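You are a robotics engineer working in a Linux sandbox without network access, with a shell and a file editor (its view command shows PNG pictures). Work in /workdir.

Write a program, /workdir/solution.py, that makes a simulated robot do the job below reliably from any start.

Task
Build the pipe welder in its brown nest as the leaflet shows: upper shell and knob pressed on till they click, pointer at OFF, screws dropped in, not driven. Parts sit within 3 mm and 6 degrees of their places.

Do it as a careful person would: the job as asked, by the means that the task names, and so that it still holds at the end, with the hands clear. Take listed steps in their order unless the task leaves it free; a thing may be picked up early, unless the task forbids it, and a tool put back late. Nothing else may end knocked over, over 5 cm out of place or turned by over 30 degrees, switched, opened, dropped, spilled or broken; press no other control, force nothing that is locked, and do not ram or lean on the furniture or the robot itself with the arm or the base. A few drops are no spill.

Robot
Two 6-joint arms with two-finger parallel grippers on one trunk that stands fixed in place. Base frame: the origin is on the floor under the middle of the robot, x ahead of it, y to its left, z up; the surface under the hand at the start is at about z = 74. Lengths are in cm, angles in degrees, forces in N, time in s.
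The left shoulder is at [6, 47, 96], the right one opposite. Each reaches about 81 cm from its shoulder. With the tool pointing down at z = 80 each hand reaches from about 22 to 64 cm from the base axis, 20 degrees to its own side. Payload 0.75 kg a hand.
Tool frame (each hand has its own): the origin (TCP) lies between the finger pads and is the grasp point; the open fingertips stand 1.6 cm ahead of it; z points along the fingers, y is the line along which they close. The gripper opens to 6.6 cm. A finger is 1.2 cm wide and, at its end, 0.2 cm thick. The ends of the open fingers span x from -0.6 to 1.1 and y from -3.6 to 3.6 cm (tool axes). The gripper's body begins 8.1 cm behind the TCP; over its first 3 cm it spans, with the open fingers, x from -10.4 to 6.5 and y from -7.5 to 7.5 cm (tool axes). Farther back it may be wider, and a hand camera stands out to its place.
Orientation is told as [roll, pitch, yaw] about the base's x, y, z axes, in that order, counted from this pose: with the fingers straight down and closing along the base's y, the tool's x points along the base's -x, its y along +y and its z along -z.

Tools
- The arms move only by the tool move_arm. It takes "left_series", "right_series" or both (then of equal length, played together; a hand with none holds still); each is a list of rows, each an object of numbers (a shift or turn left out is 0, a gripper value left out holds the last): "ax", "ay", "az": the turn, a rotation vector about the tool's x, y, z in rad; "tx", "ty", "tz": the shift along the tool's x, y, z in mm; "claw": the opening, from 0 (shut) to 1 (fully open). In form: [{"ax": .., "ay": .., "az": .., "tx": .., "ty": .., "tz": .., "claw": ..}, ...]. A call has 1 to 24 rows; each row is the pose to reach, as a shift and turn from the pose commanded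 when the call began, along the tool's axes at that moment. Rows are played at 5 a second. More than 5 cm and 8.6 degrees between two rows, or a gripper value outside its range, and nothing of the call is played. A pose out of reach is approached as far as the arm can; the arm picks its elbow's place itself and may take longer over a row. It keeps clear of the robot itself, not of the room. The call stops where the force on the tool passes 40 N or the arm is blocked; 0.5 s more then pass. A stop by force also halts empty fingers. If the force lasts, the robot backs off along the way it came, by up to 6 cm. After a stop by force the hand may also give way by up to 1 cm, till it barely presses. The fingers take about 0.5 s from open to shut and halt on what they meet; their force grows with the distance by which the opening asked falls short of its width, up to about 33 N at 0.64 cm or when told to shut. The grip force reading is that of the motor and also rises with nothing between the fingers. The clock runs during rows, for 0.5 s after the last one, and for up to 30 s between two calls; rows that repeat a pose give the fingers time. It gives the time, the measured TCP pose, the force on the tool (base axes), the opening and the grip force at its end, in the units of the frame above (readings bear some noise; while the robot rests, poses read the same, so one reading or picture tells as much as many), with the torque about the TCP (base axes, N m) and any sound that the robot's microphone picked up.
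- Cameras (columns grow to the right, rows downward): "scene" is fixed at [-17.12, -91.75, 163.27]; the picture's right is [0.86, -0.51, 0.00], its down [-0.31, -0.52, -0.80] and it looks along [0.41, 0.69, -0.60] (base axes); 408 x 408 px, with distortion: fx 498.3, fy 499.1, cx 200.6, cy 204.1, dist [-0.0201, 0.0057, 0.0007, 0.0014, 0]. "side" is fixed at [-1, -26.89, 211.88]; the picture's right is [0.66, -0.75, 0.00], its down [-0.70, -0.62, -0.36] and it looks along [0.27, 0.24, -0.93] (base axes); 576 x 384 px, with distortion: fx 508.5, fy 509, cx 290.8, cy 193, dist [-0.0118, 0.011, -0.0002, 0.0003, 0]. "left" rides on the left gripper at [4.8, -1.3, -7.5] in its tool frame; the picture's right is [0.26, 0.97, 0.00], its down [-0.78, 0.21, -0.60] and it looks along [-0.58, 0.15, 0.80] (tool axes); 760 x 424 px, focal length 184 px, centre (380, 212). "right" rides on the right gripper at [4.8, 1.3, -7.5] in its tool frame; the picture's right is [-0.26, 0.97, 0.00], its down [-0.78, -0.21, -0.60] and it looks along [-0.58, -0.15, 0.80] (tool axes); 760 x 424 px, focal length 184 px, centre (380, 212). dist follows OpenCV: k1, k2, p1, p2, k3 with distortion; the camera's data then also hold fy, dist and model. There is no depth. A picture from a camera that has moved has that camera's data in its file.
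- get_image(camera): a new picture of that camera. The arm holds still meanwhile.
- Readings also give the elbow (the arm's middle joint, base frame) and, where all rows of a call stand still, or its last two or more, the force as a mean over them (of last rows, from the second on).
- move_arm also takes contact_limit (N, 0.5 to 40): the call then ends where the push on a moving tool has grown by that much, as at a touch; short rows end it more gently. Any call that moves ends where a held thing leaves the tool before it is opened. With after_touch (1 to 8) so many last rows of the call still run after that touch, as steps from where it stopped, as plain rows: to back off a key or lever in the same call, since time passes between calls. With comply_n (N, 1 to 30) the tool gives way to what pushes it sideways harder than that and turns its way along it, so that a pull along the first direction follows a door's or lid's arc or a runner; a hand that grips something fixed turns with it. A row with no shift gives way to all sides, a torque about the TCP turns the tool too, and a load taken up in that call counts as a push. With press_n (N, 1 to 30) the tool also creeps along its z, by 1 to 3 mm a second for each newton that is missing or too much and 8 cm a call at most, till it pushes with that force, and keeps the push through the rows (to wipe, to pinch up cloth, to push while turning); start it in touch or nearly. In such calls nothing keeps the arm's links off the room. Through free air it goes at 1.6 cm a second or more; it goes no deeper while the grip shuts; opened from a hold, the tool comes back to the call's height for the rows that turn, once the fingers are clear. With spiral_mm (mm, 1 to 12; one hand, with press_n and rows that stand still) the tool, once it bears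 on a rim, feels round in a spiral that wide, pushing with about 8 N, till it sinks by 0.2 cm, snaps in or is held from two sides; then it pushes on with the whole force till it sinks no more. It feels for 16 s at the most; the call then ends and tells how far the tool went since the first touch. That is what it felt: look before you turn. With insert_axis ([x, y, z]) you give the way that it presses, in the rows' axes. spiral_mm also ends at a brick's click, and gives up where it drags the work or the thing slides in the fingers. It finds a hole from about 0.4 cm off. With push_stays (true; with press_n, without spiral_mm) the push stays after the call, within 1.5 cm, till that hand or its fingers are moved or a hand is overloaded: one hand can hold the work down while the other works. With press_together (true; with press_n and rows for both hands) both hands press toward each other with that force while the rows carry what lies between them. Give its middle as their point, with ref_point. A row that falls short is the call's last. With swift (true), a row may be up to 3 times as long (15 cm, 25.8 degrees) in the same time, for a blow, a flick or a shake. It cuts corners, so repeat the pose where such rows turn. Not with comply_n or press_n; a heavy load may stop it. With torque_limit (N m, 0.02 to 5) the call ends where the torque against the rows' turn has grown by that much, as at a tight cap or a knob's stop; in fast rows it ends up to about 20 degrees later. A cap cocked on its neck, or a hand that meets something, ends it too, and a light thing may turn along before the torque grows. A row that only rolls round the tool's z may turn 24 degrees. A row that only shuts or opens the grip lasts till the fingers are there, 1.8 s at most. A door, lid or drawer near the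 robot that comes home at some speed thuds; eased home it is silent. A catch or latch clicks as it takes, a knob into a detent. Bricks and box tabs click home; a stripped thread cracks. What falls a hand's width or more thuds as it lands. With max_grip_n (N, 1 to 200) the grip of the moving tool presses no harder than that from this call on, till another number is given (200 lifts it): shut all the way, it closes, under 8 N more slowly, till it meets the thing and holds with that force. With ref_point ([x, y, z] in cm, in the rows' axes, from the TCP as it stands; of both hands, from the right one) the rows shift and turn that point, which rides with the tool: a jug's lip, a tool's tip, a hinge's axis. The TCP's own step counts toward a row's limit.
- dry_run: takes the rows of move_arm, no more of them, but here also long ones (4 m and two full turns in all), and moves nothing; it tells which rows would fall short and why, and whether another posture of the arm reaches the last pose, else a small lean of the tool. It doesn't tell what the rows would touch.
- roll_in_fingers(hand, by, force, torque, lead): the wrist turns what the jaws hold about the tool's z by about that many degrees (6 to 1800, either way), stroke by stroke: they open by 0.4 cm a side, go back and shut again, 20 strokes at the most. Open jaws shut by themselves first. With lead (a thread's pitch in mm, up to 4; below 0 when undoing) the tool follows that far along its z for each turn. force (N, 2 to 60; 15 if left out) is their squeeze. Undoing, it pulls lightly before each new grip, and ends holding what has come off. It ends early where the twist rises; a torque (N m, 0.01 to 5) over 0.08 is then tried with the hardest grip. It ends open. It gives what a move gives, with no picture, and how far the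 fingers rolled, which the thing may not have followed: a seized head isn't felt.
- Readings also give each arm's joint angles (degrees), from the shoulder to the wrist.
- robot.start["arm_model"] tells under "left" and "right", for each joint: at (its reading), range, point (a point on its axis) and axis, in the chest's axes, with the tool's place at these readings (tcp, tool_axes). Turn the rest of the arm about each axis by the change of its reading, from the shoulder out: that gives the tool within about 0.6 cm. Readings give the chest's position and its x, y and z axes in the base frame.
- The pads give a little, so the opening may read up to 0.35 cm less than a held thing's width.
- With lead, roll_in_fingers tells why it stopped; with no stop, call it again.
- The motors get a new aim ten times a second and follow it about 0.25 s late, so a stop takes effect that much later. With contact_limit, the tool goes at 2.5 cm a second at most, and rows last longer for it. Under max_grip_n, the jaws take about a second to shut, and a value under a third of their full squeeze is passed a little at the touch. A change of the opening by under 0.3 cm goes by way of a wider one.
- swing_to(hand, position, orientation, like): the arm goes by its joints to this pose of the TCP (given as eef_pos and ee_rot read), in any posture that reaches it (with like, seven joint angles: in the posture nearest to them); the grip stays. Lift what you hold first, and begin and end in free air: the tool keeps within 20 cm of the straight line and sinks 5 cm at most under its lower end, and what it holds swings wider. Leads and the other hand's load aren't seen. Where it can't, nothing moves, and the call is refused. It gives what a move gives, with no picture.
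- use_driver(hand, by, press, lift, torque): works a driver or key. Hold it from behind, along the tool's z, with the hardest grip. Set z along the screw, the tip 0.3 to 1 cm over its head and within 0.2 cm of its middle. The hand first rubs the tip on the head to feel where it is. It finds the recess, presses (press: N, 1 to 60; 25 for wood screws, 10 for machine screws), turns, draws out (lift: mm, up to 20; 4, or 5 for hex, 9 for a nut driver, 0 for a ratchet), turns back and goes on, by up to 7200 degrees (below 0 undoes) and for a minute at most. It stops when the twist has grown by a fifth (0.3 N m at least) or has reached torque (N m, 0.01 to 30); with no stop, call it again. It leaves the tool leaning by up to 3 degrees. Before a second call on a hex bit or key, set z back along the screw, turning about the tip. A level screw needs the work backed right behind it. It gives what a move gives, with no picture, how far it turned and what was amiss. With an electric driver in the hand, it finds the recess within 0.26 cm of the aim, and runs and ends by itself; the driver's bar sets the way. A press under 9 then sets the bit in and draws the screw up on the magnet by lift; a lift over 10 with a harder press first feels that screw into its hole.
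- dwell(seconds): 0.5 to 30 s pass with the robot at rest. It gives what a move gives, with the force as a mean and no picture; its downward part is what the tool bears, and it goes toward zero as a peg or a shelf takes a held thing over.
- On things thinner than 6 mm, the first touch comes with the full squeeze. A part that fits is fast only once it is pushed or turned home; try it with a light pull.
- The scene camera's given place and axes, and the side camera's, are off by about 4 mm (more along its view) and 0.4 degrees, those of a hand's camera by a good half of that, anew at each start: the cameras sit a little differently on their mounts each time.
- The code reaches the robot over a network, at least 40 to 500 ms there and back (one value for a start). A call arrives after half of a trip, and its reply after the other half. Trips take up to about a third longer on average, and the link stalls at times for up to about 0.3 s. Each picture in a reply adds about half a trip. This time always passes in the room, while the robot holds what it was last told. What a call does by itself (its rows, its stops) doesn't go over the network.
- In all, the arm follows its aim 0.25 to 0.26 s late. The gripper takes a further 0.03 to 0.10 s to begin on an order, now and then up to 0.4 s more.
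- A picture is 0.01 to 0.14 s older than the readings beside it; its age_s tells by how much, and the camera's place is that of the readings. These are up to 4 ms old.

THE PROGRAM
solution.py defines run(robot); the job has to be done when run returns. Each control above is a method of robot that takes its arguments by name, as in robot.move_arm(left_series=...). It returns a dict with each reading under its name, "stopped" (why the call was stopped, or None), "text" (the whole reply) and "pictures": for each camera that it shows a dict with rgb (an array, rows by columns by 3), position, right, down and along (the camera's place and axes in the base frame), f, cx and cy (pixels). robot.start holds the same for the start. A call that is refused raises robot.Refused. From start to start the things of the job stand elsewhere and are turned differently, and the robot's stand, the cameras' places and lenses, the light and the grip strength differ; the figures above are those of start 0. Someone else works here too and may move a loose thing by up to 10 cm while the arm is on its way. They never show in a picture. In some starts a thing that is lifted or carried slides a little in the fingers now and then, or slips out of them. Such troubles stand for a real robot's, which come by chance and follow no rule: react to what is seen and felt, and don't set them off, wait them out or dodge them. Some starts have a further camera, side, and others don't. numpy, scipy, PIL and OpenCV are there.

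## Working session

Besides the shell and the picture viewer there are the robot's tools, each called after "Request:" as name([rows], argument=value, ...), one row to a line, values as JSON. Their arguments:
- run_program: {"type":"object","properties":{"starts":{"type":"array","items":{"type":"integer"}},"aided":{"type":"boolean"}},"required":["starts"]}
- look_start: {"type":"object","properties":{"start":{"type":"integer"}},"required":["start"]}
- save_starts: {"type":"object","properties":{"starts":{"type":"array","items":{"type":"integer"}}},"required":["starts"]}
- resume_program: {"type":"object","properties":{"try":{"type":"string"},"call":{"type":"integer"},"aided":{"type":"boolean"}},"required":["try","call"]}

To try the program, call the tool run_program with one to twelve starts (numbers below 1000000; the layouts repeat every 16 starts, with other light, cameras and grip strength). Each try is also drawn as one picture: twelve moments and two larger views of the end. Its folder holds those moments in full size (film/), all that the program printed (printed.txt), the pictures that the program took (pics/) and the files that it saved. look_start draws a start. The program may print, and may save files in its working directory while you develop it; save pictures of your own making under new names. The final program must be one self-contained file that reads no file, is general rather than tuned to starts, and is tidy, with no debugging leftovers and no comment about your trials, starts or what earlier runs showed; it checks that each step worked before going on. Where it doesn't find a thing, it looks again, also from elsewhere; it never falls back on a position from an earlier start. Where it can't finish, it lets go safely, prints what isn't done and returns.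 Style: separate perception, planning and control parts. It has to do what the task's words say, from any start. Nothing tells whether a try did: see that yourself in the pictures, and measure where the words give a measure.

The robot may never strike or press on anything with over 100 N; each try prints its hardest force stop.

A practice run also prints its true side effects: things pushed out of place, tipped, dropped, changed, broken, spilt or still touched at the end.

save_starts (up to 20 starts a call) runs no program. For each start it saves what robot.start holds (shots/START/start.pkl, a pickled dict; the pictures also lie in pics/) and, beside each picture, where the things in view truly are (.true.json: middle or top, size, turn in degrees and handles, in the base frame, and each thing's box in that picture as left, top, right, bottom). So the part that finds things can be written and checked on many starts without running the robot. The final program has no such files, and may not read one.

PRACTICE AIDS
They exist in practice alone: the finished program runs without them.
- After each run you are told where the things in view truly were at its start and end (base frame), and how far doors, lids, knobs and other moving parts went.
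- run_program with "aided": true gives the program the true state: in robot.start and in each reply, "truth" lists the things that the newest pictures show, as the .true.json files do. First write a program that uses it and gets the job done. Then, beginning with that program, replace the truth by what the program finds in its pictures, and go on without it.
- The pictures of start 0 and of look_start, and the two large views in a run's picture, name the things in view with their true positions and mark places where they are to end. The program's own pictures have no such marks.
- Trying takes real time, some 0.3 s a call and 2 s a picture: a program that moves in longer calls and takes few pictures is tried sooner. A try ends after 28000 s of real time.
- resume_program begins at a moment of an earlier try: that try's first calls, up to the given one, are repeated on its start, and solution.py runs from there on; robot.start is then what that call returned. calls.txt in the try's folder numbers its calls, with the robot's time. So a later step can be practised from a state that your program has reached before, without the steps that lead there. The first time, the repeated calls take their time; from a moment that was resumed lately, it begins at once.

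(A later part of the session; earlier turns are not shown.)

```bash
cd /workdir && cat src/j_work.py
```

```text
# ======================================================================================
# The job: handling the parts
# ======================================================================================

SCREW_SQUEEZE = 12.0
SCREW_GAP = 1.6
TOUCH = 4.5
HARDEST_PRESS = 13.0
ATTEMPTS = 10


class Load:
    """A part in a hand. held is its pose in the tool's frame, goal the pose that it is to take.

    pinch: the part's point between the fingertips. twist: the turn about its axis with which it is set down.
    """

    def __init__(self, name, move, held):
        self.name, self.kind, self.move, self.arm = name, KINDS[name], move, move.arm
        self.held, self.pinch, self.support = held, apply(inverse(held), TIP), 0.0
        self.goal, self.twist, self.views, self.tries, self.mishaps = move.goal, pose(), [], 0, 0
        self.least_gap = max(self.arm.gap - 0.4, self.arm.gap / 2)

    def refine(self, view, scene):
        """Finds the part's pose in the tool's frame anew, as it may have slid or turned."""
        self.check_hold()
        if self.kind.stem and self.tries:
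            self._refine_by_ends(view)
        elif not self.kind.stem:
            self._refine_by_edges(view, scene.backdrop([self.name], apply(view.tool, TIP)))

    def _refine_by_ends(self, view):
        self.views = self.views[-1:] + [view]
        if len(self.views) == 2:
            sight = StemSight(self.views, view.tool @ self.held, self.kind)
            note("rod", self.arm.gap, sight.head, sight.end, sight.end_noise, screw=sight)
            self.held = inverse(view.tool) @ sight.pose(0.06, 0.2, view.tool[:3, 1])

    def _refine_by_edges(self, view, others):
        """One picture hardly tells depth, so a pose leaves the last one only by turning, or by sliding one way."""
        def fit_from(pitch=0, x=0, z=0, doubts=(0.05, 3.0, 0.05)):
            start, expected = (view.tool @ shifted(pitched(held, pitch), (x, 0, z)) for held in (self.held, pinched))
            prior = belief([doubts[0], 0.03, doubts[2]], [1.2, doubts[1], 1.2], view.tool)
            return Fit([view], self.kind.shape, start, carried(prior, start[:3, 3] - apply(view.tool, TIP)), others,
                       (6, 4, 3, 2), 3.0 if self.kind.big else 2.0, expected)

        hidden, view.hidden = view.hidden, view.bare
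        pinched = shifted(self.held, TIP - apply(self.held, self.pinch))
        fit = first = fit_from() if self.support else fit_from(doubts=(0.07, 2.0, 0.15))
        if fit.support < max(0.92 * self.support, 0.3):
            fits = [fit_from(pitch=pitch, doubts=(doubt, 5, doubt)) for size, doubt in ((7, 0.07), (16, 0.15), (28, 0.2))
                    for pitch in (-size, size)]
            fits += [fit_from(x=x, doubts=(0.2, 2, 0.04)) for x in (-0.4, 0.4)]
            fits += [fit_from(z=z, doubts=(0.04, 2, 0.2)) for z in (-0.3, 0.3, 0.7)]
            other = max(fits, key=lambda found: found.support)
            fit = other if other.support > fit.support * (1.06 if self.kind.big else 1.17) + 0.02 else fit
        view.hidden = hidden
        note("held", self.name, "%.2f" % fit.support, fit.count, difference(self.held, inverse(view.tool) @ fit.place), "" if fit is first else "other %.2f" % first.support, fit=fit)
        self.held = inverse(view.tool) @ fit.place
        if fit is not first or not self.support:
            self.pinch = apply(inverse(self.held), TIP)
        self.support = max(fit.support, 0.95 * self.support)

    def is_held(self):
        return self.arm.gap > self.least_gap

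    def check_hold(self):
        if not self.is_held():
            raise Mishap("the %s slipped out" % self.name)

    def hanging(self):
        """How far the part reaches below the fingertips."""
        return apply(self.arm.tool, TIP)[2] - apply(self.place(), self.kind.skin)[:, 2].min()

    def place(self):
        return self.arm.tool @ self.held

    def miss(self):
        return apply(self.goal, self.kind.nose) - apply(self.place(), self.kind.nose)

    def height(self):
        return -self.miss()[2]

    def bearing(self):
        """The force with which the part bears on something, friction in the joints included."""
        return self.arm.force[2] + self.kind.weight

    def entered(self):
        return self.height() < self.kind.sure + 0.07

    def touched_at(self, height):
        """Corrects the part's depth before the camera by the height at which it met its seat's rim."""
        excess = height - self.kind.entry - 0.06 * bool(self.kind.slant)
        sight = (apply(self.held, self.kind.nose) - self.arm.camera.mount[:3, 3]) * [1, 0, 1]
        if abs(excess) < 0.35 and not self.kind.big:
            self.held = shifted(self.held, -0.6 * excess * sight / (self.arm.tool[2, :3] @ sight))
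            self.pinch = apply(inverse(self.held), TIP)

    def sides(self):
        """The level directions along and across the fingers' closing; the second one flips from try to try."""
        across = unit(self.tool_at(0)[:3, 1] * [1, 1, 0])
        return across, np.cross(UP, across) * (-1) ** self.tries

    def hand(self):
        """The tool's pose in the frame of the goal."""
        return inverse(self.held)

    def tool_at(self, height):
        """The tool's pose that holds the part at a height over its goal."""
        return shifted(self.goal, height * UP) @ self.hand()

    def landing(self):
        """The pose in which the part comes down. A part without a chamfer comes with one edge first."""
        along = self.sides()[1]
        tipping = np.r_[0.1 * along + 0.05 * UP, np.radians(self.kind.slant) * np.cross(along, UP)]
        return nudged(self.goal, tipping) if self.kind.slant else self.goal

    def lower(self, height, force, stride=0.4):
        """Goes down to a height over the goal, or till the part bears on something with a force."""
        for step in range(12):
            way = self.height() - height
            if way < 0.04 or self.bearing() > force:
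                break
            self.arm.sink(min(way + 0.05, stride), 0.14)


class HeldScrew(Load):
    """A screw, held by its head. The head stays put between the fingers, but the shank may swing.

    misses: where its tip has come down in vain, counted from the hole, and how widely that rules the hole out.
    """

    CATCH = 0.11
    OFFSETS = np.array(list(itertools.product(np.arange(-0.24, 0.25, 0.03), np.arange(-0.6, 0.61, 0.03))))

    def __init__(self, name, move, held):
        super().__init__(name, move, held)
        self.misses, self.touches = [], 0

    def is_held(self):
        return self.arm.grip > 1.5

    def refine(self, view, scene):
        self.check_hold()
        sight = ScrewSight([view], view.tool @ self.held)
        self.held = inverse(view.tool) @ sight.pose(0.005, 0.3, view.tool[:3, 1])
        note("rod", self.arm.gap, sight.end, sight.clarity, lean_of(self.place()), screw=sight)

    def hand(self):
        """The hand stays turned as planned, even if the screw hangs askew."""
        planned = self.move.grasp.hand
        return shifted(planned, -apply(planned @ self.held, self.kind.nose))

    def head(self):
        return apply(self.place(), RodSight.HEAD)

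    def ray(self, tool):
        """The way in which the camera sees the tip with the tool in a pose, scaled to fall by one."""
        ray = tool[:3, :3] @ (self.held[:3, 3] - self.arm.camera.mount[:3, 3])
        return ray / -ray[2]

    def draw_out(self):
        """Lifts the screw out of its hole in the rack without canting it, and shakes it where it jams."""
        arm, clear = self.arm, self.head() + 1.3 * UP
        arm.rise(0.4)
        for force in (7.0, 8.0, 10.0, 13.0):
            arm.lead(apply(self.held, RodSight.HEAD), clear, 0.35, force)
            self.check_hold()
            if self.head()[2] > clear[2] - 0.3:
                return
            note("jammed", self.head() - clear, arm.force)
            arm.sweep(*np.c_[circle(0, 0, 0.3, 6), np.zeros(6)], np.zeros(3))
        raise Mishap("the %s doesn't come out" % self.name)

    def landing(self):
        """Aims where the tip most likely finds the hole, after the misses so far.

        The flatter the camera sees it, the less sure its place is along the line of sight.
        """
        def chance(tips, holes, width=self.CATCH):
            return 0.8 * np.exp(-np.sum((tips - holes) ** 2, -1) / (2 * width ** 2))

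        axes = np.array([self.sides()[0], np.cross(UP, self.sides()[0])])
        doubts = [0.09, 0.16 * np.clip(length(self.ray(self.tool_at(0))[:2]), 1, 2)]
        odds = (1 + np.sum((self.OFFSETS / doubts) ** 2, 1)) ** -2
        for miss, width in self.misses:
            odds = odds * (1 - chance(axes @ miss, self.OFFSETS, width))
        return shifted(self.goal, self.OFFSETS[(chance(self.OFFSETS[:, None], self.OFFSETS) @ odds).argmax()] @ axes)

    def entered(self):
        return self.height() < self.kind.entry - 0.4

    def come_down(self):
        """Lowers the tip into the hole, or onto the shell beside it. Returns where it arrived."""
        landing, tip = shifted(self.landing(), self.kind.entry * UP), self.held[:3, 3]
        self.arm.home_in(shifted(landing, 0.5 * UP) @ self.hand(), tip, 0.15, 0.2, 3)
        touch = self.arm.lead(tip, landing[:3, 3] - 0.55 * UP, 0.17, TOUCH, 0.62)
        return np.r_[touch[:2], self.place()[2, 3]]

    def missed(self, touch, width=CATCH):
        """Notes a miss, and corrects how deep the screw sits by the height at which it met the shell."""
        self.misses.append((touch - self.goal[:3, 3], width))
        excess = self.height() - self.kind.entry + 0.07
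        if not -0.35 < excess < 0.8:
            return touch
        self.touches = 1 if excess > 0.3 else self.touches + 1
        depth = max(excess, -0.2) / (self.touches + 0.7)
        shift = depth * self.ray(self.arm.tool)
        self.held = self.held @ pose(-depth * UP)
        self.misses = [(miss + shift, width) for miss, width in self.misses]
        return touch + shift

    def stand_over(self, tip, slack):
        """Brings the head over a point at which the tip is caught, if it is farther from there than some slack."""
        offset = (tip - self.head()) * [1, 1, 0]
        if length(offset) > slack:
            offset = offset * min(1.0, 0.8 / length(offset))
            self.arm.sweep(offset / 2, offset + 0.04 * unit(offset), offset)
        self.held = inverse(self.arm.tool) @ pointing(self.head(), tip)

    def is_in_hole(self, view, hole):
        """Whether a view shows the shank ending at a hole, and not going down past the shell."""
        head = apply(view.tool @ self.held, RodSight.HEAD)
        sight = ScrewSight([view], pointing(head, hole), RodSight.HEAD[2] - length(head - hole))
        note("hole", sight.end, sight.clarity, self.arm.gap, state(self), screw=sight)
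        return sight.clarity > 0.3 and abs(sight.end[0]) < 0.25 and -0.32 < sight.end[1] < 0.2


class Worker:
    """Picks the parts up and sets them in."""

    def __init__(self, lookout):
        self.lookout, self.scene, self.arms = lookout, lookout.scene, lookout.arms
        self.load, self.upset, self.squeeze = None, False, 15.0
        self.failed, self.tamped = [], False

    def approach(self, name, move):
        """Brings the open fingers round a part. Returns the pose that the tool should have."""
        arm, grasp, scene, kind, lookout = move.arm, move.grasp, self.scene, KINDS[name], self.lookout
        lookout.use(arm)
        scene.places[name] = move.start
        tool, judge = grasp.twisted(move.start, move.twist) @ grasp.hand, Judge(scene.relief([name]))
        gap = SCREW_GAP if kind.screw and scene.at_home(name) else judge.opening(tool, grasp.gap(move.twist))
        rise = apply(move.start, kind.skin)[:, 2].max() - apply(tool, finger_points(gap))[:, 2].min()
        arm.travel(shifted(tool, (rise + 0.8) * UP), max(gap, 2.5), CRUISE)
        view = lookout.look(arm)
        doubt = 0.06 if scene.at_home(name) else 0.09 if view.placed else 0.2
        tipping = 0.7 if min(lean_of(move.start), abs(lean_of(move.start) - 88.5)) < 3 else 3.0
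        fit = lookout.measure(name, [view], move.start, [doubt, doubt, 0.04 * tipping], [tipping, tipping, 2.5])
        if not scene.at_home(name) and fit.support < 0.35 and lookout.shows(name, view, fit.place) < 0.1:
            raise Mishap("the %s isn't where it was" % name)
        scene.places[name] = fit.place
        tool = arm.tool @ inverse(view.tool) @ grasp.twisted(fit.place, move.twist) @ grasp.hand
        if kind.screw:
            arm.home_in(shifted(tool, 0.45 * UP), across=0.15, along=0.2, tries=3, gap=gap)
            arm.lead(TIP, apply(tool, TIP) + 0.04 * UP, 0.17, TOUCH + 1)
            arm.relax()
            miss = apply(tool, TIP) - apply(arm.tool, TIP)
        else:
            miss = arm.home_in(tool, across=0.12, gap=gap, clear=np.clip(rise - 0.5, 0, 1))
        note("near", name, gap, miss, arm.force[2])
        if length(miss[:2]) > 0.35 or miss[2] < -0.4:
            raise Mishap("the fingers don't get round the %s" % name)
        for step in range(3 if np.ptp(apply(fit.place, kind.skin)[:, 2]) < 0.7 else 0):
            if arm.force[2] < TOUCH:
                arm.sink(0.12)
        return tool

    def pick(self, name, move):
        """Takes a part up."""
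        arm, grasp, kind = move.arm, move.grasp, KINDS[name]
        tool = self.approach(name, move)
        asked = np.clip(0.48 - 0.64 * SCREW_SQUEEZE / self.squeeze, 0.08, 0.2) if kind.screw else 0.0
        arm.close(asked, grasp.width > 0.6)
        held = inverse(arm.tool) @ tool @ inverse(grasp.hand)
        held = shifted(inverse(grasp.hand), (apply(held, apply(grasp.hand, TIP)) - TIP) * [1, 0, 1])
        note("grip", name, arm.gap, arm.grip, arm.force[2])
        if not max(grasp.width - 0.45, 0.62 * grasp.width if kind.screw else 0.05) < arm.gap < grasp.width + 0.3:
            raise Mishap("the fingers missed the %s" % name)
        self.squeeze = max(self.squeeze, arm.grip)
        load = (HeldScrew if kind.screw else Load)(name, move, held)
        load.twist = inverse(self.target(load)) @ move.goal
        if kind.screw:
            load.draw_out()
            if arm.gap < 0.34:
                arm.set_gap(0)
            note("out", apply(arm.tool, TIP) - apply(tool, TIP), arm.force, arm.gap, arm.grip)
        arm.rise(2.0 if kind.screw else 3.5)
        self.load = load
        if not kind.screw:
            load.refine(self.lookout.look(arm, load), self.scene)

    def target(self, load):
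        """The load's goal in the scene. Its own goal also allows for the arm's error."""
        return (self.scene.seat(load.name) if load.move.to_seat else load.move.goal) @ load.twist

    def is_reachable(self, load):
        """Whether the hand can bring a load to its goal, the way that it now sits in the fingers."""
        arm, tool = load.arm, load.tool_at(0)
        if not arm.chain.reaches(arm.chain.forward(arm.calibration.joints(tool)), 0.3):
            return False
        if angle_between(load.held, inverse(load.move.grasp.hand)) < 4:
            return True
        judge = Judge(self.scene.relief([load.name]))
        return judge.relief.room(apply(tool, BODY_POINTS), 0.2) > 0 and judge.fingers_room(tool, arm.gap, 0.0) > -0.5

    def carry(self, load, height):
        """Brings a load over its goal, or over one that looks alike if it has turned in the fingers."""
        arm = load.arm
        for attempt in range(3):
            if not self.is_reachable(load):
                _, goal = Judge(self.scene.relief([load.name])).best(
                    arm, load.hand(), [load.goal @ twist for twist in load.kind.alike()], arm.gap, height, 0.35, 0.4)
                if goal is None:
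                    break
                load.twist, load.goal = load.twist @ inverse(load.goal) @ goal, goal
            arm.travel(load.tool_at(height), None, CRUISE + load.hanging())
            self.sight(load)
            if self.is_reachable(load):
                return
        raise Mishap("the %s has turned in the fingers" % load.name)

    def sight(self, load):
        """Measures the load and its goal in one picture."""
        view = self.lookout.look(load.arm, load)
        if load.move.to_seat and self.scene.seated:
            self.lookout.find_shell(view)
        if not load.kind.screw:
            load.refine(view, self.scene)
        load.goal = load.arm.tool @ inverse(view.tool) @ self.target(load)

    def set_down(self, load):
        """Stands a load on the bench."""
        load.arm.glide(load.tool_at(0.5), step=0.6)
        load.lower(-0.15, 5.0)
        self.scene.places[load.name] = self.target(load) @ inverse(load.goal) @ shifted(load.place(), -load.height() * UP)
        self.let_go(load)

    def let_go(self, load):
        """Opens the fingers as far as there is room, and lifts them clear."""
        arm, width, judge = load.arm, load.move.grasp.width, Judge(self.scene.relief([load.name]))
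        tool = self.target(load) @ inverse(load.goal) @ arm.tool
        top = apply(load.place(), load.kind.skin)[:, 2].max()
        arm.relax()
        self.load, gap = None, judge.widest(tool, width)
        arm.set_gap(gap)
        note("open", gap, arm.gap, arm.grip, arm.force[2])
        if arm.grip > 1.5:
            gap = min(max(arm.gap, gap) + 0.4, FULL_GAP)
            arm.set_gap(gap)
        wider = judge.widest(shifted(tool, 0.5 * UP), width)
        if wider > gap + 0.3:
            arm.rise(0.6)
            arm.set_gap(wider)
        arm.rise(max(top - apply(arm.tool, finger_points(arm.gap))[:, 2].min() + 1.0, 1.0))

    def land(self, load):
        """Lowers a load onto its seat's rim, or past it."""
        kind = load.kind
        hover = kind.entry + (0.3 if kind.big else 0.25)
        load.arm.home_in(shifted(load.landing(), hover * UP) @ load.hand(), apply(load.held, kind.nose), 0.08, 0.15, 3)
        load.lower(kind.sure, TOUCH, 0.19)

    def feel_round(self, load):
        """Slides a load that lightly bears on a rim to and fro, and follows it down where it gives."""
        arm, (across, along) = load.arm, load.sides()
        if load.bearing() > 6:
            arm.push(UP * min(0.035 * (load.bearing() - 4), 0.3))
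        if not load.kind.slant:
            toward = unit(load.miss() * [1, 1, 0])
            arm.sweep(*[toward * reach for reach in (0.2, 0.35, 0.35, 0, 0)])
            load.lower(load.kind.sure, TOUCH - 1, 0.15)
        if not load.entered():
            miss = load.miss() * [1, 1, 0]
            middle, end = miss @ across, miss @ along - 0.24
            arm.sweep(*[across * (middle + side) + along * reach for side, reach in zip(
                [0.3, 0.3, -0.3, -0.3] * 3, np.linspace(end + 0.42, end, 12))], miss - 0.1 * along, miss - 0.1 * UP)
            load.lower(load.kind.sure, TOUCH, 0.15)

    def try_entry(self, load):
        """Lands a load on its seat and feels for the way in. Tells whether it went in."""
        self.land(load)
        trace = [state(load)]
        rim = load.height()
        for attempt in range(2):
            before = load.height()
            if not load.entered():
                self.feel_round(load)
                trace += [state(load)]
            if load.height() > before - 0.1:
                break
        note("TRY", load.name, "IN" if load.entered() else "no", *trace)
        if load.entered():
            return True
        load.touched_at(rim)
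        return False

    def push_home(self, load):
        """Takes a load that has entered down to where it can be let go. Tells whether it got there."""
        arm, kind, heard = load.arm, load.kind, len(load.arm.sounds)
        if not kind.stem:
            load.refine(self.lookout.look(arm, load), self.scene)
        note("in", state(load), lean_of(load.place()))
        if load.height() > kind.entry - 0.12 or lean_of(load.place()) > kind.slant + 4:
            return False
        load.lower(kind.drop, 7.0)
        for wiggle in range(3):
            if load.height() > kind.drop + 0.15 and len(arm.sounds) == heard:
                miss = load.miss() * [1, 1, 0]
                arm.sweep(*[miss + [x, y, 0] for x, y in circle(0, 0, 0.2, 6)], miss)
                load.lower(kind.drop, 7.0)
                note("wiggle", state(load))
        if load.name == "pointer knob" and load.height() < 0.35 and len(arm.sounds) == heard:
            load.lower(-0.3, 9.0)
        note("down", state(load))
        if load.tries and kind.stands and kind.entry < 0.8 and not kind.buttons:
            return load.height() < kind.entry - 0.27 and length(load.miss()[:2]) < 0.2
        return load.height() < kind.drop + 0.25 and length(load.miss()[:2]) < 0.33

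    def insert(self, load):
        """Brings a load into its seat, as deep as it can be let go."""
        arm, kind = load.arm, load.kind
        self.carry(load, kind.entry + 1.2)
        while not (self.try_entry(load) and self.push_home(load)):
            load.tries += 1
            if load.tries % (6 if kind.stands else 16) == 0:
                raise Mishap("the %s doesn't go in" % load.name)
            arm.rise(max(kind.entry + 0.7 - load.height(), 0.3))
            if kind.stem:
                load.views = [self.lookout.look(arm, load)]
                arm.rise(1.0)
            self.sight(load)
            if not self.is_reachable(load):
                self.carry(load, kind.entry + 1.2)

    def aim_screw(self, load):
        """Measures a screw against the plain top of the shell, then brings it over its hole and measures that."""
        arm, plain = load.arm, apply(self.scene.shell(), PLAIN_TOP)
        tool = load.tool_at(CRUISE - load.goal[2, 3])
        shown = shifted(tool, plain - (CRUISE - plain[2]) * load.ray(tool) - apply(tool, load.held[:3, 3]))
        cruise = apply(tool, TIP)[2]
        arm.travel(shown if Judge(None).reach(arm, shown, 0) is not None else tool, None, cruise)
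        load.refine(self.lookout.look(arm, load), self.scene)
        arm.travel(load.tool_at(load.kind.entry + 1.2), None, cruise)
        self.sight(load)

    def try_hole(self, load):
        """Lets a screw down at its hole, and checks by a look that it goes in. Tells whether it did."""
        kind, touch = load.kind, load.come_down()
        note("TRY", load.name, "IN" if load.entered() else "no", 10 * (touch - load.goal[:3, 3])[:2], state(load))
        if not load.entered():
            load.stand_over(load.missed(touch), 0.2)
            load.lower(kind.entry - 0.55, TOUCH, 0.2)
            note("stood", state(load), lean_of(load.place()))
        if not load.entered():
            return False
        if not load.is_in_hole(self.lookout.look(load.arm, load), apply(self.scene.seat(load.name), kind.entry * UP)):
            load.missed(touch, 0.2)
            return False
        load.stand_over(load.goal[:3, 3], 0.15)
        load.lower(kind.drop, 7.0)
        note("down", state(load))
        return load.height() < kind.entry - 0.75

    def drop_in(self, load):
        """Brings a screw into its hole, as deep as it can be let go."""
        self.aim_screw(load)
        while not self.try_hole(load):
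            load.tries += 1
            if load.tries % 16 == 0:
                raise Mishap("the %s doesn't go in" % load.name)
            load.arm.rise(max(load.kind.entry + 0.7 - load.height(), 0.3))
            self.aim_screw(load)

    def is_seated(self, name, arm):
        """Checks with a look whether a part that was let go sits in its seat."""
        arm.set_gap(max(arm.gap, min(arm.gap + 1.5, 4.0)))
        found = self.lookout.standing(name, [self.lookout.look(arm)], self.scene.places[name])
        if found is None or not found.plausible:
            return False
        self.scene.places[name] = found.place
        return self.scene.in_seat(name)

    def catches(self):
        """How many catches hold, going by the sounds."""
        return self.lookout.sounds.count("snap") - self.lookout.sounds.count("pop")

    def press(self, point, force, way):
        """Presses on a point with shut fingertips, till something clicks, a force is reached or a way is made."""
        choice = Judge(self.scene.relief()).pressing(self.arms, point + 0.3 * UP)
        if choice is None:
            return
        arm, tool = choice
        self.lookout.use(arm)
        arm.travel(shifted(tool, 1.5 * UP), 0, CRUISE)
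        view, before = self.lookout.look(arm), self.catches()
        tool = arm.tool @ inverse(view.tool) @ tool
        arm.home_in(shifted(tool, 0.2 * UP), across=0.15, along=0.2, tries=2)
        for step in range(12):
            arm.sink(0.2)
            note("press", apply(arm.tool, TIP) - point, arm.force, arm.sounds)
            if arm.force[2] > force or self.catches() != before or tool[2, 3] - arm.tool[2, 3] > way + 0.3:
                break
        arm.rise(2.5)

    def tamp(self, name):
        """Presses lightly on a part that has stuck on the way into its seat."""
        crown = KINDS[name].crown
        point = apply(self.scene.places[name], crown)
        note("TAMP", name)
        self.press(point, 7.0, point[2] - apply(self.scene.seat(name), crown)[2] + 0.3)
        self.tamped = True

    def latch(self):
        """Presses the seated parts that have a catch until each has clicked. Tells whether they all hold."""
        names = [name for name in self.scene.seated if KINDS[name].buttons]
        for name in names[::-1]:
            for button in KINDS[name].buttons:
                if self.catches() < len(names):
                    self.press(apply(self.scene.seat(name), button), HARDEST_PRESS, 1.0)
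        return self.catches() >= len(names)

    def recover(self, keep=True):
        """Gets the hand clear after a mishap. What it still holds is stood on the bench, unless it would fall over."""
        load, arm = self.load, self.lookout.active
        if load is None and 0.05 < arm.gap < 6:
            arm.set_gap(arm.gap + 0.5)
        if load is not None:
            self.scene.places[load.name] = load.place()
            load.mishaps += 1
        arm.rise(max(1.0, CRUISE - 1 - apply(arm.tool, TIP)[2]))
        if load is not None and not load.is_held():
            self.load = None
        elif load is not None and (load.kind.stands or load.mishaps > 2 or not keep):
            load.move = Planner(self.scene, [arm], load.name).put_back(load.move, load.held)
            load.goal, load.twist = load.move.goal, pose()
            arm.travel(load.tool_at(2.0), None, CRUISE + 2)
            self.set_down(load)
        self.upset = False

    def take(self, name):
        """Plans a part's next move, and picks it up."""
        move = Planner(self.scene, self.arms, name, self.failed).next_move()
        if move is None:
            raise Mishap("no hand can take the %s as it lies" % name)
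        note("PLAN", name, move.arm.side, move.grasp.width, move.grasp.lean, move.twist, move.to_seat, move.cost)
        self.failed.append(move.grasp)
        self.tamped = False
        self.pick(name, move)

    def deliver(self, load):
        """Ends a load's move. Tells whether it then sits in its seat."""
        if not load.move.to_seat:
            self.carry(load, 1.5)
            self.set_down(load)
            self.failed.pop()
            return False
        (self.drop_in if load.kind.screw else self.insert)(load)
        self.scene.places[load.name] = self.target(load)
        self.let_go(load)
        return self.is_seated(load.name, load.arm)

    def advance(self, name, jammed):
        """Does what a part that is in sight needs next. Tells whether it then sits in its seat."""
        scene = self.scene
        if self.load is None:
            if scene.in_seat(name) and not jammed:
                return True
            if KINDS[name].crown and scene.over_seat(name) and not self.tamped:
                self.tamp(name)
                return False
            self.take(name)
        return self.deliver(self.load)

    def install(self, name):
        """Does one part's step of the leaflet. Tells whether that worked."""
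        scene, jammed, self.failed = self.scene, False, []
        for attempt in range(ATTEMPTS):
            note("ATTEMPT", name, attempt, snapshot=(self, name))
            try:
                if self.upset:
                    self.recover()
                if name not in scene.seated:
                    if self.load is None and not self.lookout.locate(name, attempt > 0):
                        return False
                    seated, jammed = self.advance(name, jammed), False
                    if not seated:
                        continue
                    scene.seat_part(name)
                if self.latch():
                    return True
                if KINDS[name].buttons:
                    scene.seated.remove(name)
                    jammed = True
            except Mishap as mishap:
                note("MISHAP", str(mishap))
                self.upset = True
        return False

    def withdraw(self):
        """Lets go of what is held and takes both hands away."""
        for attempt in range(4):
            try:
                if self.upset or self.load:
                    self.recover(keep=False)
                for arm in self.arms:
                    self.lookout.park(arm)
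                return
            except Mishap:
                self.upset = True


def pointing(head, point):
    """The pose of a screw with its head at one point and its shank toward another."""
    axis = unit(head - point)
    return pose(head, spin(unit(np.cross(UP, axis)) * np.arccos(min(axis[2], 1.0)))) @ pose(-RodSight.HEAD)


def pitched(held, degrees):
    """A held part's pose after it has turned about the line between the fingertips."""
    return pose(TIP) @ turn("y", degrees) @ pose(-TIP) @ held
```

```bash
cd /workdir && cat src/b_shapes.py | sed -n 1,272p
```

```text
# ======================================================================================
# Shapes: the fingers, the work station and the parts
# ======================================================================================

BLACK, DARK, WHITE, GREY = (35, 35, 37), (46, 46, 47), (245, 244, 240), (185, 186, 184)
BROWN, BENCH, STEEL = (142, 99, 79), (140, 160, 144), (195, 195, 195)
YELLOW, RED, GREEN = (248, 208, 35), (185, 65, 66), (65, 155, 90)
ORANGE, BLUE, BRASS = (230, 148, 70), (82, 122, 195), (192, 165, 92)

TIP_Z = 1.6
TIP_X = 0.35
FINGER_TAPER = 0.102
FINGER_SIDE = np.array([
    (-0.13, 1.585, 0.2), (-2.66, -5.35, 2.3), (-2.6, -7.05, 2.73), (1.87, -7.05, 2.73), (1.92, -5.92, 2.69),
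    (2.384, -5.675, 2.69), (2.663, -5.291, 2.69), (2.73, -4.82, 2.69), (2.567, -4.374, 2.69), (2.15, -3.93, 2.6),
    (1.86, -3.53, 2.48), (0.84, 1.605, 0.2)])


def fingers(gap):
    """Both fingers in the tool's frame. They taper, so that their tips stand closest together."""
    side, outer = FINGER_SIDE[:, :2], gap / 2 + FINGER_SIDE[:, 2]
    inner = gap / 2 + FINGER_TAPER * (TIP_Z - side[:, 1])
    pair = loft([(side, -outer), (side, -inner)], BLACK) + loft([(side, inner), (side, outer)], BLACK)
    return pair.moved(turn("x", 90))


BENCH_Z = 74.0
BENCH_NEAR_EDGE = 17.3
BENCH_EDGE = -19.0
NEST = (-17.5, 17.5, -7.5, 7.5, 1.0)
RACK = (-10.5, 10.5, 11.7, 15.32, 0.4)
TRAY = (21.0, 40.0, 0.5, 17.52, 0.6)
REST = (-40.0, -21.0, 0.5, 7.52, 0.6)
PINS = [(3.41, 5.97), (9.81, 4.95), (11.01, 0.51), (5.98, -3.2), (0.76, -3.2), (3.5, -5.92)]


def plate(bounds, colour, screw_colour):
    x0, x1, y0, y1, top = bounds
    edge = rectangle(x0, x1, y0, y1)
    layers = [(0.14, 0), (0.042, 0.042), (0, 0.14), (0, top - 0.14), (0.042, top - 0.042), (0.14, top)]
    heads = [decal(circle(x, y, 0.4, 10), top + 0.05, screw_colour)
             for x in (x0 + 0.8, x1 - 0.8) for y in (y0 + 0.8, y1 - 0.8)]
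    return join([loft([(inset(edge, depth), z) for depth, z in layers], colour)] + heads)


def station_shape():
    """The fixed plates. Their frame lies on the bench under the nest: x along it, y toward the rack."""
    pin = lathe([(0.4, 1.0), (0.4, 1.78), (0.23, 2.11)], GREY, 10)
    holder = lathe([(0.6, 0.6), (0.6, 1.5)], (205, 205, 202), 12)
    return join([plate(NEST, BROWN, STEEL), plate(RACK, BROWN, STEEL), plate(REST, BROWN, STEEL),
                 plate(TRAY, (217, 220, 218), (130, 130, 130)),
                 decal(rectangle(-4.52, -0.98, 0.79, 4.83), 1.07, WHITE),
                 block(-12.5, -10.5, 1.61, 4.0, 1.0, 2.05, WHITE), block(-36.7, -34.7, 2.8, 5.2, 0.6, 1.63, WHITE),
                 block(-8.25, 8.25, 12.82, 14.23, 0.4, 1.68, BROWN),
                 block(34.75, 35.25, 12.44, 15.96, 0.6, 1.36, (170, 170, 170))]
                + [pin.at(x, y) for x, y in PINS] + [holder.at(x, 3.5) for x in (23.6, 28.2)])


STATION = station_shape()
PLATES = join([block(*bounds[:4], 0, bounds[4], colour) for bounds, colour in (
    (NEST, BROWN), (RACK, BROWN), (REST, BROWN), (TRAY, (217, 220, 218)))])
BENCH_TOP = join([decal(rectangle(x0, x1, -19.8, 50), -0.01, colour) for x0, x1, colour in (
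    (-70, 43, BENCH), (43, 43.8, (60, 50, 40)), (43.8, 50, (179, 159, 124)))])
LEAFLET_SLOPE = 63.5
LEAFLET = block(-21, 21, 0, 29.7, -0.3, 0, WHITE).moved(turn("x", LEAFLET_SLOPE))
LEAFLET_ROOM = join([block(-21.7, 21.7, 0.48 * z - 0.7, 20, z, z + 1, WHITE) for z in range(28)])

SHELL_EDGE = np.array([(-7.04, 5.55), (-7.04, -4.62), (-6.64, -5.39), (-2.78, -5.51), (-2.65, -0.56), (-2.1, 0.45),
                       (-1.24, 0.98), (6.29, 0.97), (6.94, 1.25), (6.97, 3.66), (5.82, 4.42), (-1.8, 4.55),
                       (-2.64, 5.47)])
NOTCHES = {0: (1, 4.11, 1.51), 8: (1, 1.69, 3.28), 10: (0, 4.15, 2.56)}
SCREW_HOLES = [(-4.735, 4.935), (-5.17, 0.16), (-6.26, -4.875), (-3.362, -4.995), (5.24, 3.445)]
FLOOR = 0.3
PLAIN_TOP = (-3.8, 2.7, 3.8)
LABEL = decal(rectangle(-0.72, 3.86, 1.05, 2.63), 1.92, (95, 93, 90))


def shell_wall(layers, notch_z):
    """A shell's wall through (inset, height) layers; its notches reach from the rim to notch_z."""
    points, notched = [], []
    for number, (start, end) in enumerate(zip(SHELL_EDGE, np.roll(SHELL_EDGE, -1, 0))):
        points.append(start)
        notched.append([False])
        if number in NOTCHES:
            axis, *marks = NOTCHES[number]
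            points += [start + (end - start) * (mark - start[axis]) / (end[axis] - start[axis]) for mark in marks]
            notched += [[False, True], [True, False]]
    repeats, cut = [len(marks) for marks in notched], np.concatenate(notched)
    return loft([(np.repeat(inset(np.array(points), depth), repeats, 0), np.where(cut & rim, notch_z, z))
                 for depth, z, rim in layers], YELLOW, caps=False)


def lower_shell_shape():
    top, hole = 1.89, (70, 45, 15)
    wall = shell_wall([(0.83, 0, False), (0.25, 0.25, False), (0, 0.83, False), (0, top, True), (0.24, top, True),
                       (0.24, 0.83, False), (0.42, 0.42, False), (0.83, FLOOR, False)], 1.2)
    boss = lathe([(0.365, FLOOR), (0.365, 1.86)], YELLOW, 12) + decal(circle(0, 0, 0.085, 6), 1.86, hole)
    sockets = [join([lathe([(0.485, FLOOR), (0.485, 0.79)], YELLOW), decal(circle(0, 0, 0.485), 0.79, colour),
                     decal(circle(0, 0, 0.3, 12), 0.794, YELLOW), decal(circle(0, 0, 0.24, 12), 0.798, hole)]
                    ).at(-3.92, y) for y, colour in ((2.15, RED), (3.48, GREEN))]
    pockets = [fence(rectangle(*box), inset(rectangle(*box), 0.14), FLOOR, z, YELLOW) for box, z in (
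        ((-6.13, -3.78, -3.95, -0.6), 1.09), ((-1.62, 0.34, 1.42, 3.98), 1.0), ((0.62, 1.78, 1.62, 3.78), 1.0))]
    ribs = [block(2.46, 4.24, 3.34, 3.64, FLOOR, 1.2, YELLOW), block(5.84, 6.14, 1.6, 3.39, FLOOR, 1.2, YELLOW)]
    post = prism(np.array([(-0.395, -1.84), (0.395, -1.84), (0.395, -1.1), (0.14, -1.1), (0.14, -1.63),
                           (-0.14, -1.63), (-0.14, -1.1), (-0.395, -1.1)]), FLOOR, 1.49, YELLOW)
    posts = [post.moved(flat_pose(-5.98, 2.81, 0, yaw)) for yaw in (0, 180)]
    return join([wall, decal(inset(SHELL_EDGE, 0.83), FLOOR - 0.004, YELLOW)] + sockets + pockets + ribs + posts
                + [boss.at(x, y) for x, y in SCREW_HOLES])


def upper_shell_shape():
    top, radius, hole = 1.91, 0.79, (60, 35, 12)
    rounding = [(inset(SHELL_EDGE, radius * (1 - np.cos(angle))), top - radius * (1 - np.sin(angle)))
                for angle in np.radians([0, 30, 60, 90])]
    return join([shell_wall([(0, 0, True), (0, top - radius, False)], 0.62), loft(rounding, YELLOW, caps=False),
                 decal(inset(SHELL_EDGE, radius), top - 0.004, YELLOW), LABEL,
                 decal(circle(-4.955, -2.78, 0.37, 12), top, hole)]
                + [decal(circle(*SCREW_HOLES[number], 0.185, 10), top, hole) for number in (1, 4)]
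                + [lathe([(0.362, 1.2), (0.362, top + 0.01)], YELLOW, 12).at(*SCREW_HOLES[number])
                   for number in (0, 2, 3)])


def heater_shape():
    half = [(1.6, 2.59), (-3.22, 2.59), (-8.0, 1.29), (-8.49, 0.69)]
    flange = prism(rectangle(-3.48, -0.05, -2.68, 2.68, 0.44), 6.48, 7.53, DARK).moved(turn("y", 90))
    return join([prism(np.array(half + [(x, -y) for x, y in half[::-1]]), 1.0, 2.56, STEEL), flange,
                 block(1.6, 6.48, -2.69, 2.69, 0, 3.48, (115, 142, 162)),
                 block(7.17, 7.84, -1.59, 1.59, 3.36, 3.51, STEEL),
                 block(7.53, 8.28, -1.2, 1.2, 1.1, 2.6, DARK), block(8.28, 8.53, -1.66, 1.66, 0.6, 2.99, DARK)]
                + [decal(circle(x, 0, 0.453, 12), 2.56, (65, 68, 67)) for x in (-7.31, -4.11, -0.72)]
                + [decal(rectangle(x - 0.076, x + 0.076, -1.48, 1.48), 3.48, (65, 85, 100)) for x in (4.1, 5.1, 6.1)])


def thermostat_shape():
    return join([block(-0.99, 0.99, -1.48, 1.48, 0, 0.26, STEEL), block(-0.95, 0.95, -1.43, 0.25, 0.26, 1.45, STEEL),
                 lathe([(0.3, 1.45), (0.3, 4.03), (0.2, 4.2)], BRASS, 12).at(0, -0.49),
                 lathe([(0.51, 0.26), (0.51, 1.39)], WHITE, 12).at(0, 0.915)]
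                + [block(-0.92, 0.92, 0.66, 1.17, z - 0.04, z, (195, 140, 102)) for z in (0.68, 1.08)])


def necked_shape(back):
    """The body, neck and flange that the rocker switch and the mains inlet share."""
    return join([block(0, 0.85, -0.94, 0.94, 0, 1.29, DARK), block(0.85, 1.25, -0.757, 0.757, 0, 1.29, DARK),
                 block(1.25, 1.48, -1.036, 1.036, 0, 1.5, DARK)]).at(back)


def inlet_shape():
    rings = [decal(circle(-0.7, y, radius, 12), 0.75 + 0.004 * layer, colour).moved(turn("y", 90))
             for y in (-0.404, 0.404)
             for layer, (radius, colour) in enumerate([(0.358, (130, 130, 130)), (0.248, DARK), (0.117, BRASS)])]
    return join([necked_shape(-0.73)] + rings)


def capacitor_shape():
    end = decal(rectangle(-0.2, 0.2, -0.61, 0.61), 0.98, (62, 92, 162))
    return join([block(-0.38, 0.38, -0.88, 0.88, -0.98, 0.98, BLUE), end, end.moved(turn("x", 180))]).at(0, 0, 0.98)


def indicator_shape(colour):
    return lathe([(0.12, 0), (0.21, 0.17), (0.21, 0.55), (0.333, 0.55), (0.333, 0.73), (0.21, 0.73), (0.21, 2.72),
                  (0.12, 2.89)], colour, 12)


SHAPES = {
    "lower shell": lower_shell_shape(),
    "red indicator": indicator_shape(RED),
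    "green indicator": indicator_shape(GREEN),
    "lamp keeper": join([block(-0.6, 0.6, -1.3, 1.3, 0, 1.19, DARK, 0.21)]
                        + [decal(circle(0, y, 0.267, 12), 1.19, (18, 18, 18)) for y in (-0.67, 0.67)]),
    "mica shield": block(-0.094, 0.094, -1.58, 1.58, 0, 2.79, (198, 182, 140)),
    "dial thermostat": thermostat_shape(),
    "shaft bush": fence(circle(0, 0, 0.7, 20), circle(0, 0, 0.335, 20), 0, 1.19, ORANGE),
    "terminal block": join([block(-0.786, 0.786, -1.09, 1.09, 0, 1.98, WHITE)]
                           + [decal(circle(x, y, 0.234, 10), 1.98, BRASS) for x in (-0.4, 0.4) for y in (-0.55, 0.55)]),
    "blue capacitor": capacitor_shape(),
    "rocker switch": necked_shape(-0.9) + block(0.58, 0.92, -0.74, 0.74, 0.27, 1.21, RED),
    "mains inlet": inlet_shape(),
    "heater unit": heater_shape(),
    "upper shell": upper_shell_shape(),
    "pointer knob": join([lathe([(1.3, 0), (1.3, 0.86), (1.22, 1.0)], DARK, 24),
                          block(-1.125, 1.125, -0.282, 0.282, 1.0, 1.6, DARK),
                          decal(rectangle(0.22, 1.1, -0.108, 0.108), 1.6, WHITE)]),
    "screw": lathe([(0.15, 0), (0.15, 2.5), (0.275, 2.5), (0.275, 2.62), (0.17, 2.72)], STEEL, 10),
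}


class Kind:
    """What the leaflet says of a part, and how it can be held.

    seat: its place in the lower shell's frame. entry: the height over the seat at which it begins to go in.
    turns: how many turns about its axis look alike. grips: the fingertips' middle, the direction in which
    they close (a yaw) and the width between them. spare: grips that serve only to set it down elsewhere.
    bite: where a grip's point lies from the fingertips, in the tool's axes. flips: whether both its ends are alike.
    home: its stand in the station's frame, if it has one. nose: the point that has to find the way in.
    slant: how far a part without a chamfer is tipped, so that one edge goes in first.
    drop: how far over its seat it may be let go. buttons: the points at which it is pressed till it clicks.
    crown: the point at which it is pressed if it sticks on the way down. weight: what the hand feels of it, in N.
    sure: the height over the seat at which it is surely in.
    """

    def __init__(self, shape, seat, entry, turns, grips, spare=(), home=None, nose=(0, 0, 0), slant=0.0, drop=0.0,
                 buttons=(), crown=None, bite=(0, 0, 0), flips=False, weight=0.0, sure=None):
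        self.shape, self.seat, self.entry, self.turns = SHAPES[shape], flat_pose(*seat), entry, turns
        self.grips, self.spare, self.slant, self.drop, self.buttons = grips, list(spare), slant, drop, buttons
        self.crown, self.bite, self.flips, self.weight = crown, np.array(bite, float), flips, weight
        self.home, self.nose = None if home is None else flat_pose(*home), np.array(nose, float)
        self.low, self.high = self.shape.corners().min(0), self.shape.corners().max(0)
        self.middle = (self.low + self.high) / 2
        self.radius = length(self.high - self.low) / 2
        self.footprint = 0.6 * np.sort(self.high - self.low)[1:].prod()
        self.big, self.screw, self.stem = self.radius > 4, shape == "screw", shape.endswith("indicator")
        self.sure, self.stands = sure or entry - 0.35, home is None
        self.skin = self.shape.skin(0.5 if self.big else 0.2)
        self.colours = self.shape.main_colours()

    def alike(self, flipped=False):
        """The turns after which the part looks the same; if flipped, also those that swap its ends."""
        turns = [turn("z", 360 * k / self.turns) for k in range(self.turns)]
        flip = pose(self.middle) @ turn("x", 180) @ pose(-self.middle)
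        return turns + [flip @ other for other in turns if flipped and self.flips]

    def offset(self, place, other):
        """How a pose of the part lies from another: sideways, upward, and turned."""
        shift = apply(place, self.middle) - apply(other, self.middle)
        return length(shift[:2]), shift[2], min(angle_between(place @ alike, other) for alike in self.alike(True))

    def sides(self):
        """The ways in which the part can lie, upright first, each with how many turns then look alike."""
        if self.big:
            return [(pose(), 1)]
        yaws = {1: (0, 90, 180, 270), 2: (0, 90)}.get(self.turns, (0,))
        return ([(pose(), self.turns)] + [(turn("x", 90) @ turn("z", yaw), 1) for yaw in yaws]
                + [(turn("x", 180), self.turns)] * (not self.flips))


ROUND = 24
SHELL_IN_NEST = flat_pose(8.245, 0.0, 1.04)
STEM_GRIP = [((0, 0, 1.95), 0, 0.42)]
KINDS = {
    "lower shell": Kind("lower shell", (0, 0, 0), 0.9, 1,
                        [((-0.2, 2.74, 1.0), 90, 3.55), ((-4.86, -1.6, 1.0), 0, 4.37)]),
    "red indicator": Kind("red indicator", (-3.92, 2.15, 0), 0.79, ROUND, STEM_GRIP, home=(28.2, 3.5, 0.8), drop=0.2),
    "green indicator": Kind("green indicator", (-3.92, 3.48, 0), 0.79, ROUND, STEM_GRIP, home=(23.6, 3.5, 0.8), drop=0.2),
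    "lamp keeper": Kind("lamp keeper", (-3.92, 2.815, 0.83), 2.0, 2, [((0, 0, 0.45), 0, 1.2)],
                        [((0, 0, 0.5), 90, 2.6)], drop=0.4),
    "mica shield": Kind("mica shield", (-5.98, 2.81, FLOOR), 1.12, 2, [((0, 0, 1.9), 0, 0.19)],
                        [((0, 0, 1.6), 90, 3.16)], home=(34.95, 14.2, 0.6), slant=2.5, drop=0.1, flips=True),
    "dial thermostat": Kind("dial thermostat", (-4.955, -2.275, FLOOR), 0.76, 1, [((0, -0.5, 0.95), 0, 1.9)],
                            [((0, -0.49, 2.6), yaw, 0.6) for yaw in range(0, 180, 30)], slant=2.5),
    "shaft bush": Kind("shaft bush", (-4.955, -2.765, 1.8), 2.65, ROUND, [((0, 0, 0.45), 0, 1.4)], drop=1.2,
                       flips=True),
    "terminal block": Kind("terminal block", (-0.64, 2.7, FLOOR), 0.65, 2,
                           [((0, 0, 1.05), 0, 1.58), ((0, 0, 1.5), 90, 2.18)], slant=3, crown=(0, 0, 1.98)),
    "blue capacitor": Kind("blue capacitor", (1.2, 2.7, FLOOR), 0.67, 2,
                           [((0, 0, 1.3), 90, 1.76), ((0, 0, 1.45), 0, 0.76)], slant=4, flips=True,
                           crown=(0, 0, 1.96)),
    "rocker switch": Kind("rocker switch", (3.42, 4.22, 1.2, 90), 0.66, 1,
                          [((-0.5, 0, 0.8), 90, 1.88), ((-0.15, 0, 0.8), 0, 1.82)], crown=(0.1, 0, 1.29)),
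    "mains inlet": Kind("mains inlet", (6.5, 2.485, 1.2), 0.66, 1,
                        [((0.01, 0, 0.6), 0, 1.48), ((-0.36, 0, 0.8), 90, 1.88)], crown=(0.2, 0, 1.29)),
    "heater unit": Kind("heater unit", (-15.0, 2.81, 0.03), 1.26, 1, [((2.6, 0, 1.7), 90, 5.38)], nose=(8.4, 0, 0.6),
                        crown=(5.7, 0, 3.48), weight=2.0, sure=0.24),
    "upper shell": Kind("upper shell", (0, 0, 1.89), 0.8, 1,
                        [((-0.3, 2.74, 0.45), 90, 3.55), ((-4.86, -1.6, 0.45), 0, 4.37)], nose=(-2.5, 0.5, 0), drop=0.15,
                        buttons=[(-3.3, 1.8, 1.91), (0.5, 3.2, 1.91), (-4.9, -1.0, 1.91), (-5.2, 3.0, 1.91)]),
    "pointer knob": Kind("pointer knob", (-4.955, -2.775, 3.85), 0.65, 1, [((0, 0, 1.1), 90, 0.56)]
                         + [((0, 0, 0.35), yaw, 2.6) for yaw in (0, 45, 90, 135)], buttons=[(0, 0, 1.6)]),
}
KINDS.update({"screw %d" % (number + 1): Kind("screw", hole + (1.86,), 1.95, ROUND, [((0, 0, 2.56), 0, 0.55)],
                                              [((0, 0, 1.1), 0, 0.3), ((0, 0, 0.5), 0, 0.3)],
                                              home=(3.5 * (number - 2), 13.52, 0.4), drop=0.7, bite=(-0.25, 0, -0.55))
              for number, hole in enumerate(SCREW_HOLES)})
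```

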